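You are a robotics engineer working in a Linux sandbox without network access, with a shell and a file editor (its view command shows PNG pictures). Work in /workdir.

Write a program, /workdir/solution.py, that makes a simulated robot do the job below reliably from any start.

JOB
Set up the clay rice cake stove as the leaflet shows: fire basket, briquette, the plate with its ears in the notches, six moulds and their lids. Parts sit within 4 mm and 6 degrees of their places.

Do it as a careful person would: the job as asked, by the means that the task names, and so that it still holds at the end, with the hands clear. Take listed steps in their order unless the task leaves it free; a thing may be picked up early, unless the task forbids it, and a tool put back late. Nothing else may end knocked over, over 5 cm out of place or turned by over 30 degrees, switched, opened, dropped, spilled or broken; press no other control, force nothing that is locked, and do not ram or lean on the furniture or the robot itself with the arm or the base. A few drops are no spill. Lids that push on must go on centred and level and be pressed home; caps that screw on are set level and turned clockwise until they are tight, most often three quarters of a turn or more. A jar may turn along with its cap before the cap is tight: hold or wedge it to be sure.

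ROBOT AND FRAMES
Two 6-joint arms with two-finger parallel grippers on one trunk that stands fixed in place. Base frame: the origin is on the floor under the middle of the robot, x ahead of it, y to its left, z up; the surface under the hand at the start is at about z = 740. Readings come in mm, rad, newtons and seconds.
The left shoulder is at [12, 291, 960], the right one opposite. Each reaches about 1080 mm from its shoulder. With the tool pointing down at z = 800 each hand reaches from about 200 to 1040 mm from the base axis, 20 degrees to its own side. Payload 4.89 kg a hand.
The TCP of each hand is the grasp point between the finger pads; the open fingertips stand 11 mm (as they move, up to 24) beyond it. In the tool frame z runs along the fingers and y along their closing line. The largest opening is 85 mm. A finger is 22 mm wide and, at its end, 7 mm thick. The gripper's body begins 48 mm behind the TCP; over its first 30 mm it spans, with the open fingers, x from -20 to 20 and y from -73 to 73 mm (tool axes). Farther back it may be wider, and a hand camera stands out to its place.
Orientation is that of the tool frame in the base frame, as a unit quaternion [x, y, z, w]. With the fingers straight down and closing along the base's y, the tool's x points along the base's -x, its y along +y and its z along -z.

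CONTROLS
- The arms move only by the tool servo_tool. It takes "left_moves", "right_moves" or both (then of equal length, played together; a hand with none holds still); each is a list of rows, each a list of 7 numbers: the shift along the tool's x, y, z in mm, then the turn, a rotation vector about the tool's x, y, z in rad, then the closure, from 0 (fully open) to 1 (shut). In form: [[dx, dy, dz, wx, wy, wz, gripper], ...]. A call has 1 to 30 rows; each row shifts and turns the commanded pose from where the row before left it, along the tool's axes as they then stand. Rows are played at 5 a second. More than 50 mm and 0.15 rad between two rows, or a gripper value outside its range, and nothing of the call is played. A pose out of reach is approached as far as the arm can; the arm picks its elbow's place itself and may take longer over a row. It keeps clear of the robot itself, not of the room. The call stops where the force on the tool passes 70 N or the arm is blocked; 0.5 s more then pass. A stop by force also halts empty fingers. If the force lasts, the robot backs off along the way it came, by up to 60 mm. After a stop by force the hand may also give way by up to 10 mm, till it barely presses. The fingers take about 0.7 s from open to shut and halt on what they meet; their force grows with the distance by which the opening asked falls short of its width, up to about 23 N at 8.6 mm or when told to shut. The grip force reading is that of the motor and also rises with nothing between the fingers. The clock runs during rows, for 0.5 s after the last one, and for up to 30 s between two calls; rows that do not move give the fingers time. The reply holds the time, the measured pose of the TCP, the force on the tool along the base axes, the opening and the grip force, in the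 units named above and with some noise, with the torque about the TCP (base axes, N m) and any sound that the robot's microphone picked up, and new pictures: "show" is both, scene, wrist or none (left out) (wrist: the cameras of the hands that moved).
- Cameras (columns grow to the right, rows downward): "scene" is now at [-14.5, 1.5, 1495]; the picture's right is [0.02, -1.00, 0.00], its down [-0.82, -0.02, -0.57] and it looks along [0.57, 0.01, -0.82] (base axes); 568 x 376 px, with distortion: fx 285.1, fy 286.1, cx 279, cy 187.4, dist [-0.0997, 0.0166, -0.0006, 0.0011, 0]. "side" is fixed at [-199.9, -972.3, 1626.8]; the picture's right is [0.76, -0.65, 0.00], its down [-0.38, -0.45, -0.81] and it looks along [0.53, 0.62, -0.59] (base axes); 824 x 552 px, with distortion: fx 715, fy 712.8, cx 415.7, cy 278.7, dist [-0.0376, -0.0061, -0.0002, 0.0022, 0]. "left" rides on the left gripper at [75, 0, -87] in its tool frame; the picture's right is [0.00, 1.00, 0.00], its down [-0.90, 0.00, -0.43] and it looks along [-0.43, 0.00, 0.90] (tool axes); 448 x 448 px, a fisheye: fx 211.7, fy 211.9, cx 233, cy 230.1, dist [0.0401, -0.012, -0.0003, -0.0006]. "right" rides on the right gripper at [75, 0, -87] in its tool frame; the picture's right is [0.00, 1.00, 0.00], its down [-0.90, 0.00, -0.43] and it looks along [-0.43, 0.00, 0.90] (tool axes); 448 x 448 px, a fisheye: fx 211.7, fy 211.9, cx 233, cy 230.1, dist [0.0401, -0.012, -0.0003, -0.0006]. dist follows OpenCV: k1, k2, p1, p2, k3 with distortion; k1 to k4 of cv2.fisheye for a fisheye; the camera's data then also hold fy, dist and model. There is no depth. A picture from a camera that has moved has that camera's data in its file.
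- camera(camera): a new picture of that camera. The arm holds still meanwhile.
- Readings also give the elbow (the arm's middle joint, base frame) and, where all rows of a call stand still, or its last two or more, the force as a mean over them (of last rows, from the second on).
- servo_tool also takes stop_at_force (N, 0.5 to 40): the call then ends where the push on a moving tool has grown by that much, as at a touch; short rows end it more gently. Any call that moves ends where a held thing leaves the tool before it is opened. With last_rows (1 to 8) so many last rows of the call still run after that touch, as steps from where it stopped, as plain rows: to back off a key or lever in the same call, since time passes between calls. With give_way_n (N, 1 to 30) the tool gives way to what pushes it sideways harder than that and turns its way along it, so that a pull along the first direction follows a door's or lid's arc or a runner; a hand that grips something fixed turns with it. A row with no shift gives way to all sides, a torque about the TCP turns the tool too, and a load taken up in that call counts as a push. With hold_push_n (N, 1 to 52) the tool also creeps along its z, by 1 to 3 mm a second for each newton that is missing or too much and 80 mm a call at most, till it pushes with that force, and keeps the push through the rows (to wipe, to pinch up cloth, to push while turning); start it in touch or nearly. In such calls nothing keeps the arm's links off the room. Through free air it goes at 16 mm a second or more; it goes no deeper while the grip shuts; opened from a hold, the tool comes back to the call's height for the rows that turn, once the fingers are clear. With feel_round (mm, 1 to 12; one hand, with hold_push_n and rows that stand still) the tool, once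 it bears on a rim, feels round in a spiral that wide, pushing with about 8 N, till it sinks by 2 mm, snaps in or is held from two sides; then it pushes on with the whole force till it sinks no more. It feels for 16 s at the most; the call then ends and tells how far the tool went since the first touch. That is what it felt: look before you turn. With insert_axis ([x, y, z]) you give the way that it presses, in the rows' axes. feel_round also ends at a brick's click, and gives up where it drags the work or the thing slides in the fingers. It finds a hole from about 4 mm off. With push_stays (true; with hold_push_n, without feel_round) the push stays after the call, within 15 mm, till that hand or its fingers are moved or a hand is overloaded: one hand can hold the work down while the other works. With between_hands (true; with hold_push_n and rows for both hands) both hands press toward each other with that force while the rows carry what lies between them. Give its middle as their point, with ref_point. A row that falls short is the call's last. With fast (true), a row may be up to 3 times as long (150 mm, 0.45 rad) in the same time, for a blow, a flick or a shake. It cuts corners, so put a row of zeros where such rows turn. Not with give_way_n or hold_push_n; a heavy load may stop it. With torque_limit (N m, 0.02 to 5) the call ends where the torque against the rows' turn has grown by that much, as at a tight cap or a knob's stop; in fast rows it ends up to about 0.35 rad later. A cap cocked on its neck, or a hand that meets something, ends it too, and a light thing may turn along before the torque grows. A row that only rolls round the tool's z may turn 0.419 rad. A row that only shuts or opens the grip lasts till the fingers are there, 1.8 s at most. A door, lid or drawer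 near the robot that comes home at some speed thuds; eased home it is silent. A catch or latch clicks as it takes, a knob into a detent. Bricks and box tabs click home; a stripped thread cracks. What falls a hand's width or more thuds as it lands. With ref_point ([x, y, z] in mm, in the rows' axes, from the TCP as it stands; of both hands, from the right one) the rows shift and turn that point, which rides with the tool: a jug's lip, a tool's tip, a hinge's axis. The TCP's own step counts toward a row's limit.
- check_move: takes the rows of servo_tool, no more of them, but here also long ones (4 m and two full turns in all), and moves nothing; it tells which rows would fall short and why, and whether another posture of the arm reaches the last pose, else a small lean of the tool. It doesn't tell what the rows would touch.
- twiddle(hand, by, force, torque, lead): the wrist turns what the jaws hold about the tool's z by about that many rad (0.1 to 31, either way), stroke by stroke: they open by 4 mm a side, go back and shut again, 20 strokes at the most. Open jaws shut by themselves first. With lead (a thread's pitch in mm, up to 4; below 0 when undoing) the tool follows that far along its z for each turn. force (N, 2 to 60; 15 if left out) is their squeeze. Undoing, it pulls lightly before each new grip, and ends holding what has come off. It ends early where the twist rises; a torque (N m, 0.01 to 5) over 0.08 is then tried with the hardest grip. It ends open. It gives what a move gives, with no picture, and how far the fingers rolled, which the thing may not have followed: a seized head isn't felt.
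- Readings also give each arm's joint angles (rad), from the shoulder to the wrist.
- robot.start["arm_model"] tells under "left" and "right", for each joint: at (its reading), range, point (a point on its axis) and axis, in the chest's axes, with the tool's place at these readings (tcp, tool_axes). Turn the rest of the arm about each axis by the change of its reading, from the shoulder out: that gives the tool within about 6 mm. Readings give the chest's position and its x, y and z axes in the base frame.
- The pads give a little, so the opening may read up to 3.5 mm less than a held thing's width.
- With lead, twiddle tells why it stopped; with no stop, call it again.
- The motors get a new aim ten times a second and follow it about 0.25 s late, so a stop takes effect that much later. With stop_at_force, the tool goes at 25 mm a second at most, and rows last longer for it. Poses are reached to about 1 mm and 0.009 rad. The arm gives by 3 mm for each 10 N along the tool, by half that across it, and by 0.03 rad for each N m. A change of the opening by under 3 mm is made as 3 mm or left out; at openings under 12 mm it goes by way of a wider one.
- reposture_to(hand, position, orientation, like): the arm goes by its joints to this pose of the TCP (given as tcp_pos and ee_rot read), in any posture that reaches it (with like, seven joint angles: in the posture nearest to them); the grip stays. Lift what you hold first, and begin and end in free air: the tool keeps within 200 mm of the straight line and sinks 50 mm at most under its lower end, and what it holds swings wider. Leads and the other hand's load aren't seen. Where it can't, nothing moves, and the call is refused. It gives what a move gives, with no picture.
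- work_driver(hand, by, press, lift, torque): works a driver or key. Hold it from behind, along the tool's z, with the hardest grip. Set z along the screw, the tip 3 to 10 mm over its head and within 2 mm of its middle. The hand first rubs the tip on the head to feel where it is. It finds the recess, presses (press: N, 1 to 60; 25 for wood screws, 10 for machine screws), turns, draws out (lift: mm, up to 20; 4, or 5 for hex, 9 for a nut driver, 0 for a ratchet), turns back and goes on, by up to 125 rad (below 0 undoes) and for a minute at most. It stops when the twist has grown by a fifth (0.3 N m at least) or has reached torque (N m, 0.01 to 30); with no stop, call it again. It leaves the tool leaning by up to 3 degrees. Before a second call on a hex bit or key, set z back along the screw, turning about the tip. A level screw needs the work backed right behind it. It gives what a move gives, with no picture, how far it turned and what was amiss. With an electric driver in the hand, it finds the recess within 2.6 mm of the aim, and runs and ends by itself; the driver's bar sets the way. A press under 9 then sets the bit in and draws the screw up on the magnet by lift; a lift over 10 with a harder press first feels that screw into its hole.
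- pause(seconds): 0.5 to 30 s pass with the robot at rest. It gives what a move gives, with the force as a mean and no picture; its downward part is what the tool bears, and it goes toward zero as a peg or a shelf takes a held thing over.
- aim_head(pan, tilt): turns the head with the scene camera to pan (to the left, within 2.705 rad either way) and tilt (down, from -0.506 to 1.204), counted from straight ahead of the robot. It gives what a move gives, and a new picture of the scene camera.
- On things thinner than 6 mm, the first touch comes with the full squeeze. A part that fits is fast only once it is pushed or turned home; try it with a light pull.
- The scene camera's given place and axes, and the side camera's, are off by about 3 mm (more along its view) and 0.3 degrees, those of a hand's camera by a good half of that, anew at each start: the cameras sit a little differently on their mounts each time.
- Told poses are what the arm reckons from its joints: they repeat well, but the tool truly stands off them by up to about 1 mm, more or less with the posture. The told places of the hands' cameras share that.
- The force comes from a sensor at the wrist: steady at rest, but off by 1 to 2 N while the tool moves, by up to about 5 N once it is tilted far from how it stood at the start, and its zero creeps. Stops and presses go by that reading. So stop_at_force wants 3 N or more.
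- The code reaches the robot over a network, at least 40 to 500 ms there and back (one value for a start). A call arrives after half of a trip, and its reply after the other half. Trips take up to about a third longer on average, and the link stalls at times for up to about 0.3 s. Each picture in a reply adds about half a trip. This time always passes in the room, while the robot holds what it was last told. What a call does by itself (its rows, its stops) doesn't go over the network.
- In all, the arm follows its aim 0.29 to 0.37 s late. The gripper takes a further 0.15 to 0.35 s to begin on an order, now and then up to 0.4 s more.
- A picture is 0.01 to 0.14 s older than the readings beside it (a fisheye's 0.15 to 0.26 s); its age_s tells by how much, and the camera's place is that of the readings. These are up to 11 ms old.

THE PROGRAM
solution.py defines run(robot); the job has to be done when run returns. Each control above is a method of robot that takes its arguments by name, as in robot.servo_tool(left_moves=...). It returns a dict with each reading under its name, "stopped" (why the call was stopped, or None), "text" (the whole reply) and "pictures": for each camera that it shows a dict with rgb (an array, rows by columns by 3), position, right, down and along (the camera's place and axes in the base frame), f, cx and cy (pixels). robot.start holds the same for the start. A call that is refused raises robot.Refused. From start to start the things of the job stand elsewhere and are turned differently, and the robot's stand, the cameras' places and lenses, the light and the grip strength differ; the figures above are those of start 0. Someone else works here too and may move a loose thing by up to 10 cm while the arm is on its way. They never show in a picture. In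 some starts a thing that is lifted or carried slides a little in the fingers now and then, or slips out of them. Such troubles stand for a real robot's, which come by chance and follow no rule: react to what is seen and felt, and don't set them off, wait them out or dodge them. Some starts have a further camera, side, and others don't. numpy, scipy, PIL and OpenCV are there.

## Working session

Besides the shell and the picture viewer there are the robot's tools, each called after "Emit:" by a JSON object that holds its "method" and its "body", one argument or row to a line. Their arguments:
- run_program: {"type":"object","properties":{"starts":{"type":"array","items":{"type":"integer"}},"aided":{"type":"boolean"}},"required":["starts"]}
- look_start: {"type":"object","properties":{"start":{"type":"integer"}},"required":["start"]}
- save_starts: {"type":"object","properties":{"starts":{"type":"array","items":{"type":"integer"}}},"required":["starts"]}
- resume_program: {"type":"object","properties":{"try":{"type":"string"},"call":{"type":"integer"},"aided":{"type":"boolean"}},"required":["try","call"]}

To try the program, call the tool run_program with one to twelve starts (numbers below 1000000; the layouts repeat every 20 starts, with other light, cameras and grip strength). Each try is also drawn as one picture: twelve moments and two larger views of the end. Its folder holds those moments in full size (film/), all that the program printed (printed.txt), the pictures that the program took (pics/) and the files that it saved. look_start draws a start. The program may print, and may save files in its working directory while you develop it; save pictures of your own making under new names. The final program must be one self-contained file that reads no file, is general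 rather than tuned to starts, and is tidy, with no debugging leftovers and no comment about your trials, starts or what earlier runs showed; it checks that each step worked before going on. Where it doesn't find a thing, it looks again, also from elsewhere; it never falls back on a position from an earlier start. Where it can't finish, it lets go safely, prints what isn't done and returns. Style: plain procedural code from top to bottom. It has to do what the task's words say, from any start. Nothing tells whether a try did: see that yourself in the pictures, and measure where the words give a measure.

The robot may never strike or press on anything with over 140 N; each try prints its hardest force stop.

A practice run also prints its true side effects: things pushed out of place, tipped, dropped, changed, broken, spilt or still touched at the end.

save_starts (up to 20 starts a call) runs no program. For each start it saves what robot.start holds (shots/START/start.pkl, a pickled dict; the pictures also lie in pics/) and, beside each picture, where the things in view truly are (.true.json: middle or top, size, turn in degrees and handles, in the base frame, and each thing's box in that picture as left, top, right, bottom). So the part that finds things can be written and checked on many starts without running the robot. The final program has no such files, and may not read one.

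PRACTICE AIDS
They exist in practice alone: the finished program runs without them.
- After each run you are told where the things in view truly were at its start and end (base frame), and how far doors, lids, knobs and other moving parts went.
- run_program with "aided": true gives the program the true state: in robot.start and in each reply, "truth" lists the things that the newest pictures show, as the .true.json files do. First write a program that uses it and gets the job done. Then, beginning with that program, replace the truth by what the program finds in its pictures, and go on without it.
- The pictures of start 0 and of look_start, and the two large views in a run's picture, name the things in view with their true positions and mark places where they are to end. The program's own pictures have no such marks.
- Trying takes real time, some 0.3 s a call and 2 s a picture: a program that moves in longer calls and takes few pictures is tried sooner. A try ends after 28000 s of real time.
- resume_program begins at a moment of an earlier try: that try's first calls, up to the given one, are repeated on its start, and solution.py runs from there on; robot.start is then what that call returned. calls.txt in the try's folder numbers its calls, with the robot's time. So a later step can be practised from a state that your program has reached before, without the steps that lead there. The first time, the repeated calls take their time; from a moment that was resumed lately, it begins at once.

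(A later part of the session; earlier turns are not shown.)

Emit:
{"method": "run_program", "body": {
  "starts": [30,31,32,34,35,36],
  "aided": true
}}

```text
start 30: the program ran to its end; ended at 299 s after 143 calls; force stops 0; side effects: none; picture: runs/013_start30/film.png
truly, at the start (base frame, mm): fire basket middle [251.0, 109.0, 757.0], turned 176.0 degrees; charcoal briquette middle [258.0, -41.0, 762.0], turned 120.0 degrees; mould plate middle [446.0, 328.0, 765.0], turned -5.0 degrees; clay mould middle [544.0, -237.0, 755.0], turned 8.0 degrees; clay lid middle [354.0, -272.0, 757.0], turned -86.0 degrees; clay mould middle [553.0, -371.0, 755.0], turned -147.0 degrees; clay lid middle [353.0, -354.0, 757.0], turned -176.0 degrees; clay mould middle [569.0, -485.0, 755.0], turned -59.0 degrees; clay lid middle [471.0, -555.0, 757.0], turned -161.0 degrees; clay mould middle [442.0, -249.0, 755.0], turned -100.0 degrees; clay lid middle [276.0, -162.0, 757.0], turned 114.0 degrees; clay mould middle [462.0, -344.0, 755.0], turned -69.0 degrees; clay lid middle [277.0, -284.0, 757.0], turned -89.0 degrees; clay mould middle [468.0, -438.0, 755.0], turned -89.0 degrees; clay lid middle [268.0, -404.0, 757.0], turned 130.0 degrees; clay brazier middle [457.0, -60.0, 799.0], turned -90.0 degrees
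truly, at the end (base frame, mm): fire basket middle [457.0, -60.0, 801.0], turned -136.0 degrees; charcoal briquette middle [456.0, -61.0, 810.0], turned 164.0 degrees; mould plate middle [457.0, -25.0, 883.0], turned -83.0 degrees; clay mould middle [544.0, -237.0, 755.0], turned 8.0 degrees; clay lid middle [354.0, -272.0, 757.0], turned -86.0 degrees; clay mould middle [553.0, -371.0, 755.0], turned -147.0 degrees; clay lid middle [353.0, -354.0, 757.0], turned -176.0 degrees; clay mould middle [569.0, -485.0, 755.0], turned -59.0 degrees; clay lid middle [471.0, -555.0, 757.0], turned -161.0 degrees; clay mould middle [442.0, -249.0, 755.0], turned -100.0 degrees; clay lid middle [276.0, -162.0, 757.0], turned 114.0 degrees; clay mould middle [462.0, -344.0, 755.0], turned -69.0 degrees; clay lid middle [277.0, -284.0, 757.0], turned -89.0 degrees; clay mould middle [468.0, -438.0, 755.0], turned -89.0 degrees; clay lid middle [268.0, -404.0, 757.0], turned 130.0 degrees; plain roller middle [509.0, -800.0, 770.0], turned 180.0 degrees
The basket has slipped out of the hand; looking for it.
The plate has slipped out of the hand; looking for it.
Stopping: no loose plate is to be seen
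Not in place: 1 x plate, 6 x mould, 6 x lid

start 31: the program ran to its end; ended at 229 s after 115 calls; force stops 2, the hardest at 100 N; side effects: bc coal is still touched; picture: runs/013_start31/film.png
truly, at the start (base frame, mm): fire basket middle [281.0, 233.0, 757.0], turned 89.0 degrees; charcoal briquette middle [272.0, 56.0, 762.0], turned 37.0 degrees; mould plate middle [489.0, 371.0, 765.0], turned 95.0 degrees; clay mould middle [582.0, -130.0, 755.0], turned -89.0 degrees; clay lid middle [360.0, -136.0, 757.0], turned -90.0 degrees; clay mould middle [643.0, -230.0, 755.0], turned -167.0 degrees; clay lid middle [325.0, -229.0, 757.0], turned 128.0 degrees; clay mould middle [738.0, -206.0, 755.0], turned 154.0 degrees; clay lid middle [542.0, -358.0, 757.0], turned 66.0 degrees; clay mould middle [504.0, -187.0, 755.0], turned 6.0 degrees; clay lid middle [287.0, -30.0, 757.0], turned -91.0 degrees; clay mould middle [420.0, -297.0, 755.0], turned 118.0 degrees; clay lid middle [276.0, -138.0, 757.0], turned -10.0 degrees; clay mould middle [420.0, -422.0, 755.0], turned -115.0 degrees; clay lid middle [289.0, -367.0, 757.0], turned 14.0 degrees; clay brazier middle [457.0, 40.0, 799.0], turned -90.0 degrees
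truly, at the end (base frame, mm): fire basket middle [457.0, 42.0, 801.0], turned 119.0 degrees; charcoal briquette middle [189.0, 75.0, 767.0], turned 94.0 degrees; mould plate middle [489.0, 371.0, 765.0], turned 95.0 degrees; clay mould middle [582.0, -130.0, 755.0], turned -89.0 degrees; clay lid middle [360.0, -136.0, 757.0], turned -90.0 degrees; clay mould middle [643.0, -230.0, 755.0], turned -167.0 degrees; clay lid middle [325.0, -229.0, 757.0], turned 128.0 degrees; clay mould middle [738.0, -206.0, 755.0], turned 154.0 degrees; clay lid middle [542.0, -358.0, 757.0], turned 66.0 degrees; clay mould middle [504.0, -187.0, 755.0], turned 6.0 degrees; clay lid middle [287.0, -30.0, 757.0], turned -91.0 degrees; clay mould middle [420.0, -297.0, 755.0], turned 118.0 degrees; clay lid middle [276.0, -138.0, 757.0], turned -10.0 degrees; clay mould middle [420.0, -422.0, 755.0], turned -115.0 degrees; clay lid middle [289.0, -367.0, 757.0], turned 14.0 degrees; plain roller middle [509.0, -700.0, 770.0], turned 180.0 degrees
The basket has slipped out of the hand; looking for it.
The briquette has slipped out of the hand; looking for it.
Stopping: no loose briquette is to be seen
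Not in place: 1 x briquette, 1 x plate, 6 x mould, 6 x lid

start 32: the program ran to its end; ended at 372 s after 146 calls; force stops 0; side effects: none; picture: runs/013_start32/film.png
truly, at the start (base frame, mm): fire basket middle [355.0, 189.0, 757.0], turned 74.0 degrees; charcoal briquette middle [326.0, 30.0, 762.0], turned 86.0 degrees; mould plate middle [566.0, 342.0, 765.0], turned -85.0 degrees; clay mould middle [669.0, -174.0, 755.0], turned -106.0 degrees; clay lid middle [443.0, -149.0, 757.0], turned -87.0 degrees; clay mould middle [739.0, -352.0, 755.0], turned -136.0 degrees; clay lid middle [344.0, -97.0, 757.0], turned 148.0 degrees; clay mould middle [807.0, -243.0, 755.0], turned 97.0 degrees; clay lid middle [353.0, -185.0, 757.0], turned -7.0 degrees; clay mould middle [545.0, -176.0, 755.0], turned -78.0 degrees; clay lid middle [353.0, -336.0, 757.0], turned -122.0 degrees; clay mould middle [445.0, -265.0, 755.0], turned -65.0 degrees; clay lid middle [493.0, -437.0, 757.0], turned 146.0 degrees; clay mould middle [655.0, -319.0, 755.0], turned -3.0 degrees; clay lid middle [537.0, -287.0, 757.0], turned 124.0 degrees; clay brazier middle [557.0, 40.0, 799.0], turned -90.0 degrees
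truly, at the end (base frame, mm): fire basket middle [558.0, 40.0, 801.0], turned 71.0 degrees; charcoal briquette middle [557.0, 40.0, 810.0], turned 85.0 degrees; mould plate middle [560.0, 225.0, 837.0], turned -91.0 degrees; clay mould middle [669.0, -174.0, 755.0], turned -106.0 degrees; clay lid middle [443.0, -149.0, 757.0], turned -87.0 degrees; clay mould middle [739.0, -352.0, 755.0], turned -136.0 degrees; clay lid middle [344.0, -97.0, 757.0], turned 148.0 degrees; clay mould middle [807.0, -243.0, 755.0], turned 97.0 degrees; clay lid middle [353.0, -185.0, 757.0], turned -7.0 degrees; clay mould middle [545.0, -176.0, 755.0], turned -78.0 degrees; clay lid middle [353.0, -336.0, 757.0], turned -122.0 degrees; clay mould middle [445.0, -265.0, 755.0], turned -65.0 degrees; clay lid middle [493.0, -437.0, 757.0], turned 146.0 degrees; clay mould middle [655.0, -319.0, 755.0], turned -3.0 degrees; clay lid middle [537.0, -287.0, 757.0], turned 124.0 degrees; bottom bearing middle [397.0, -630.0, 751.0], turned -90.0 degrees
The basket has slipped out of the hand; looking for it.
The plate has slipped out of the hand; looking for it.
Stopping: no loose plate is to be seen
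Not in place: 1 x plate, 6 x mould, 6 x lid

start 34: the program ran to its end; ended at 532 s after 275 calls; force stops 0; side effects: none; picture: runs/013_start34/film.png
truly, at the start (base frame, mm): fire basket middle [329.0, 238.0, 757.0], turned -13.0 degrees; charcoal briquette middle [325.0, 68.0, 762.0], turned 68.0 degrees; mould plate middle [546.0, 339.0, 765.0], turned -85.0 degrees; clay mould middle [729.0, -259.0, 755.0], turned -145.0 degrees; clay lid middle [309.0, -105.0, 757.0], turned -116.0 degrees; clay mould middle [506.0, -354.0, 755.0], turned 79.0 degrees; clay lid middle [381.0, -280.0, 757.0], turned 77.0 degrees; clay mould middle [686.0, -390.0, 755.0], turned -35.0 degrees; clay lid middle [286.0, -350.0, 757.0], turned 150.0 degrees; clay mould middle [515.0, -137.0, 755.0], turned -96.0 degrees; clay lid middle [298.0, -250.0, 757.0], turned 76.0 degrees; clay mould middle [659.0, -159.0, 755.0], turned -2.0 degrees; clay lid middle [560.0, -252.0, 757.0], turned 91.0 degrees; clay mould middle [471.0, -262.0, 755.0], turned -118.0 degrees; clay lid middle [396.0, -366.0, 757.0], turned 91.0 degrees; clay brazier middle [507.0, 40.0, 799.0], turned -90.0 degrees
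truly, at the end (base frame, mm): fire basket middle [507.0, 40.0, 801.0], turned -25.0 degrees; charcoal briquette middle [507.0, 40.0, 810.0], turned 82.0 degrees; mould plate middle [507.0, 40.0, 868.0], turned -90.0 degrees; clay mould middle [794.0, -215.0, 755.0], turned -51.0 degrees; clay lid middle [309.0, -105.0, 757.0], turned -116.0 degrees; clay mould middle [579.0, 39.0, 851.0], turned 49.0 degrees; clay lid middle [381.0, -280.0, 757.0], turned 77.0 degrees; clay mould middle [470.0, -23.0, 851.0], turned -133.0 degrees; clay lid middle [286.0, -350.0, 757.0], turned 150.0 degrees; clay mould middle [472.0, 102.0, 851.0], turned 113.0 degrees; clay lid middle [298.0, -250.0, 757.0], turned 76.0 degrees; clay mould middle [544.0, 103.0, 851.0], turned 86.0 degrees; clay lid middle [550.0, -252.0, 757.0], turned 97.0 degrees; clay mould middle [435.0, 40.0, 851.0], turned -82.0 degrees; clay lid middle [396.0, -366.0, 757.0], turned 91.0 degrees; bottom bearing middle [347.0, -630.0, 751.0], turned -90.0 degrees
The basket has slipped out of the hand; looking for it.
The mould has slipped out of the hand; looking for it.
The mould has slipped out of the hand; looking for it.
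The mould has slipped out of the hand; looking for it.
The mould has slipped out of the hand; looking for it.
Not in place: 1 x mould, 6 x lid

start 35: the program ran to its end; ended at 680 s after 298 calls; force stops 0; side effects: none; picture: runs/013_start35/film.png
truly, at the start (base frame, mm): fire basket middle [271.0, 157.0, 757.0], turned -93.0 degrees; charcoal briquette middle [236.0, 53.0, 762.0], turned 23.0 degrees; mould plate middle [453.0, 341.0, 765.0], turned 3.0 degrees; clay mould middle [572.0, -209.0, 755.0], turned 96.0 degrees; clay lid middle [477.0, -278.0, 757.0], turned 94.0 degrees; clay mould middle [601.0, -500.0, 755.0], turned -111.0 degrees; clay lid middle [350.0, -214.0, 757.0], turned 8.0 degrees; clay mould middle [551.0, -376.0, 755.0], turned -7.0 degrees; clay lid middle [361.0, -434.0, 757.0], turned -124.0 degrees; clay mould middle [456.0, -192.0, 755.0], turned -89.0 degrees; clay lid middle [284.0, -113.0, 757.0], turned -2.0 degrees; clay mould middle [690.0, -254.0, 755.0], turned 1.0 degrees; clay lid middle [257.0, -187.0, 757.0], turned -88.0 degrees; clay mould middle [386.0, -325.0, 755.0], turned -6.0 degrees; clay lid middle [276.0, -325.0, 757.0], turned -172.0 degrees; clay brazier middle [457.0, -10.0, 799.0], turned -90.0 degrees
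truly, at the end (base frame, mm): fire basket middle [457.0, -8.0, 801.0], turned -64.0 degrees; charcoal briquette middle [456.0, -10.0, 810.0], turned 103.0 degrees; mould plate middle [457.0, -10.0, 868.0], turned 89.0 degrees; clay mould middle [494.0, 53.0, 851.0], turned 127.0 degrees; clay lid middle [476.0, -279.0, 757.0], turned 95.0 degrees; clay mould middle [420.0, -72.0, 851.0], turned 158.0 degrees; clay lid middle [349.0, -215.0, 757.0], turned 7.0 degrees; clay mould middle [466.0, -224.0, 755.0], turned -92.0 degrees; clay lid middle [361.0, -434.0, 757.0], turned -124.0 degrees; clay mould middle [421.0, 52.0, 851.0], turned 120.0 degrees; clay lid middle [284.0, -113.0, 757.0], turned -2.0 degrees; clay mould middle [386.0, -9.0, 851.0], turned -59.0 degrees; clay lid middle [257.0, -187.0, 757.0], turned -88.0 degrees; clay mould middle [530.0, -10.0, 851.0], turned -4.0 degrees; clay lid middle [276.0, -325.0, 757.0], turned -172.0 degrees; plain roller middle [509.0, -750.0, 770.0], turned 180.0 degrees
The briquette has slipped out of the hand; looking for it.
The mould has slipped out of the hand; looking for it.
The mould has slipped out of the hand; looking for it.
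Not in place: 1 x mould, 6 x lid

start 36: the program ran to its end; ended at 320 s after 146 calls; force stops 0; side effects: none; picture: runs/013_start36/film.png
truly, at the start (base frame, mm): fire basket middle [350.0, 267.0, 757.0], turned 97.0 degrees; charcoal briquette middle [313.0, 122.0, 762.0], turned -154.0 degrees; mould plate middle [544.0, 355.0, 765.0], turned -86.0 degrees; clay mould middle [499.0, -145.0, 755.0], turned 83.0 degrees; clay lid middle [420.0, -133.0, 757.0], turned -93.0 degrees; clay mould middle [594.0, -227.0, 755.0], turned -86.0 degrees; clay lid middle [407.0, -215.0, 757.0], turned -91.0 degrees; clay mould middle [676.0, -406.0, 755.0], turned -6.0 degrees; clay lid middle [333.0, -353.0, 757.0], turned 171.0 degrees; clay mould middle [751.0, -228.0, 755.0], turned -40.0 degrees; clay lid middle [316.0, -23.0, 757.0], turned 159.0 degrees; clay mould middle [506.0, -235.0, 755.0], turned 149.0 degrees; clay lid middle [314.0, -146.0, 757.0], turned 157.0 degrees; clay mould middle [442.0, -334.0, 755.0], turned 133.0 degrees; clay lid middle [304.0, -260.0, 757.0], turned -160.0 degrees; clay brazier middle [507.0, 40.0, 799.0], turned -90.0 degrees
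truly, at the end (base frame, mm): fire basket middle [507.0, 41.0, 801.0], turned 114.0 degrees; charcoal briquette middle [507.0, 39.0, 810.0], turned -108.0 degrees; mould plate middle [528.0, 258.0, 831.0], turned -89.0 degrees; clay mould middle [499.0, -145.0, 755.0], turned 83.0 degrees; clay lid middle [420.0, -133.0, 757.0], turned -93.0 degrees; clay mould middle [594.0, -227.0, 755.0], turned -86.0 degrees; clay lid middle [407.0, -215.0, 757.0], turned -91.0 degrees; clay mould middle [676.0, -406.0, 755.0], turned -6.0 degrees; clay lid middle [333.0, -353.0, 757.0], turned 171.0 degrees; clay mould middle [751.0, -228.0, 755.0], turned -40.0 degrees; clay lid middle [316.0, -23.0, 757.0], turned 159.0 degrees; clay mould middle [506.0, -235.0, 755.0], turned 149.0 degrees; clay lid middle [314.0, -146.0, 757.0], turned 157.0 degrees; clay mould middle [442.0, -334.0, 755.0], turned 133.0 degrees; clay lid middle [304.0, -260.0, 757.0], turned -160.0 degrees; bottom bearing middle [347.0, -630.0, 751.0], turned -90.0 degrees
The basket has slipped out of the hand; looking for it.
The plate has slipped out of the hand; looking for it.
Stopping: no loose plate is to be seen
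Not in place: 1 x plate, 6 x mould, 6 x lid
```

```bash
cd /workdir && wc -l src/* && cat dev/build.sh && cat dev/x_drop.py && cat dev/hooks.py
```

```text
  252 src/a_geo.py
  389 src/b_see.py
  215 src/c_move.py
  247 src/d_find.py
  320 src/e_work.py
 1423 total
#!/bin/bash
# build.sh [dev [extra.py]]
cd /workdir
python3 - "$@" <<'PY'
import sys,glob
s='\n\n\n'.join(open(f).read().strip('\n') for f in sorted(glob.glob('src/[a-z]_*.py')))+'\n'
if len(sys.argv)>1:
    s+=open('dev/hooks.py').read().replace('#EXTRA',open(sys.argv[2]).read() if len(sys.argv)>2 else '')
open('solution.py','w').write(s); compile(s,'solution.py','exec'); print(s.count('\n'),'lines')
PY
# practice only: let parts fall on the way, to exercise the recovery
_travel0 = travel; _done = set()
def travel(job, hand, goal, load=None):
    if 'rng' not in _J: _J['rng'] = np.random.default_rng(int(job['robot'].start['pictures']['left']['rgb'].sum()))
    rng = _J['rng']; seat = empty_seats(job)[0] if load else None
    if not load or seat in _done or not load['direct']:
        return _travel0(job, hand, goal, load)
    _done.add(seat)
    if rng.random() > P_DROP[seat[0]]:
        return _travel0(job, hand, goal, load)
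    poses = route(job, hand, goal, load); f = rng.uniform(0.15, 1.0); n = max(int(f * len(poses)), 2)
    lean = rng.choice([0, 0, 25, -25, 45, -45]) * (seat[0] != 'plate')
    part = [p for p in poses[:n]]
    part[-1] = shift(z=abs(lean) / 2) @ part[-1] @ turn(y=lean)
    move(job, hand, part, 35.0)
    set_fingers(job, hand, min(opening_of(job, hand) + 18, 85)); move(job, hand, [shift(z=40) @ job['aim'][hand]]); set_fingers(job, hand, 0)
    _log('NOTE drop', seat, 'f %.2f' % f, 'lean', lean, part[-1][:3, 3])
    return False
P_DROP = {'basket': .6, 'briquette': .6, 'plate': .4, 'mould': .45, 'lid': .45}


# ======================= development hooks (not part of the final program)
import pickle as _pk, time as _tm
np.set_printoptions(precision=1, suppress=True, linewidth=200)
_N = {'fire basket': 'basket', 'charcoal briquette': 'briquette', 'mould plate': 'plate', 'clay mould': 'mould', 'clay lid': 'lid', 'clay brazier': 'brazier'}
_LOG = []; _J = {}; _SH = []
def _log(*a):
    _LOG.append('%6.1f ' % _J['job']['reading']['clock'] + ' '.join(str(x) for x in a))
def _terr(job, kind, pose):
    c = apply(pose, [0, 0, SHAPES[kind]['height'] / 2])
    T = [t for t in job['reading'].get('truth') or [] if _N.get(t['name']) == kind]
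    if not T: return 'no truth'
    t = min(T, key=lambda t: np.linalg.norm(c - t['centre']))
    return 'err %s tilt %.0f/%s' % (c - t['centre'], tilt_of(pose), t['tilt']) + (' yaw %.1f' % ((yaw_of(pose) - t['yaw'] + 90) % 180 - 90) if kind in ('plate', 'brazier') else '')
def _wrap(name, after):
    f = globals()[name]
    def g(*a, **k):
        t = _tm.process_time(); r = f(*a, **k)
        try: after(r, _tm.process_time() - t, *a, **k)
        except Exception as e: _LOG.append('hook error %s %r' % (name, e))
        return r
    globals()[name] = g
_survey = survey
def survey(job):
    _J['job'] = job; _survey(job)
    _log('survey', collections.Counter(p['kind'] for p in job['parts']), _terr(job, 'brazier', job['parts'][0]['pose']))
_wrap('move', lambda r, t, job, hand, goals, *a, **k: _log('   move', hand, r, len(goals), split(goals[-1]), 'top %.0f' % max(g[2, 3] for g in goals), 'miss', split(tool_pose(job, hand)) - split(goals[-1]), 'F', job['reading'][hand + '_contact_force'], 'op', opening_of(job, hand), (job['reading']['stopped'] or '')[:90]))
_wrap('look', lambda r, t, job, hand: _SH.append((job['reading']['clock'], hand, job['reading']['pictures'][hand], job['reading'].get('truth'), tool_pose(job, hand), opening_of(job, hand), job['mount'].get(hand), [dict(p, views=bool(p['views'])) for p in job['parts']])))
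_wrap('measure_brazier', lambda r, t, job, hand: _log('mount', hand, job['mount'][hand][:3, 3], Rotation.from_matrix(job['mount'][hand][:3, :3]).as_rotvec(degrees=True) * 10, _terr(job, 'brazier', job['parts'][0]['pose'])))
_wrap('plan_grasp', lambda r, t, job, hand, part, seat: _log('PLAN', seat, hand, part['pose'][:3, 3], 'tilt %.0f' % tilt_of(part['pose']), r and (split(r[1]), r[2], r[0]['direct']), 'cpu %.1f' % t))
_wrap('in_reach', lambda r, t, job, hand, poses: r or _log('   out of reach', split(poses[-1])))
_wrap('take', lambda r, t, job, hand, part, *a: _log('take', r, part['pose'][:3, 3], 'cpu %.1f' % t))
_wrap('check_load', lambda r, t, job, hand: _log('  load', r is not None and (job['load']['pose'][:3, 3], job['load']['pose'][:2, 2] * 57.3, _terr(job, job['load']['kind'], tool_pose(job, hand) @ job['load']['pose']), 'sup %.2f' % _J['sup'])))
_wrap('fit', lambda r, t, *a, **k: _J.update(sup=r[1], sups=(_J.get('sups', []) + [round(r[1], 2)])[-2:]))
_wrap('follow_stove', lambda r, t, job, view, load: _log('  stove', r, 'sup %.2f' % _J['sup'], _terr(job, *[(seated(job, ('plate', 0)) or job['parts'][0])[k] for k in ('kind', 'pose')])))
_wrap('lower', lambda r, t, job, hand, goal: _log('  gap %.1f' % r))
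_wrap('in_seat', lambda r, t, job, views, seat: _log('  seat', seat, r is not None and ((r['pose'] - seat_pose(job, seat))[:2, 3] * (1 + (seat[0] != 'plate')), _terr(job, seat[0], r['pose'])), _J['sups'], 'target', _terr(job, seat[0], seat_pose(job, seat))))
_wrap('lying_part', lambda r, t, kind, spot, views, others: _log('  lying', kind, spot, r[0][:3, 3], 'q %.2f' % r[1], _terr(_J['job'], kind, r[0]), 'cpu %.1f' % t))
_wrap('inspect', lambda r, t, job, spot: _log('INSPECT', spot, 'missing', missing(job), 'farther', r))
_wrap('forget', lambda r, t, job, part: _log('   forget', part['kind'], part['pose'][:3, 3]))
_wrap('refind_stove', lambda r, t, job, hand: _log('REFIND', _terr(job, 'brazier', job['parts'][0]['pose'])))
_wrap('let_go', lambda r, t, job, hand: _log('LET GO'))
#EXTRA
_run = run
def run(robot):
    try:
        _run(robot)
    finally:
        open('log.txt', 'w').write('\n'.join(_LOG) + '\n')
        _pk.dump(_SH, open('shots.pkl', 'wb'))
```

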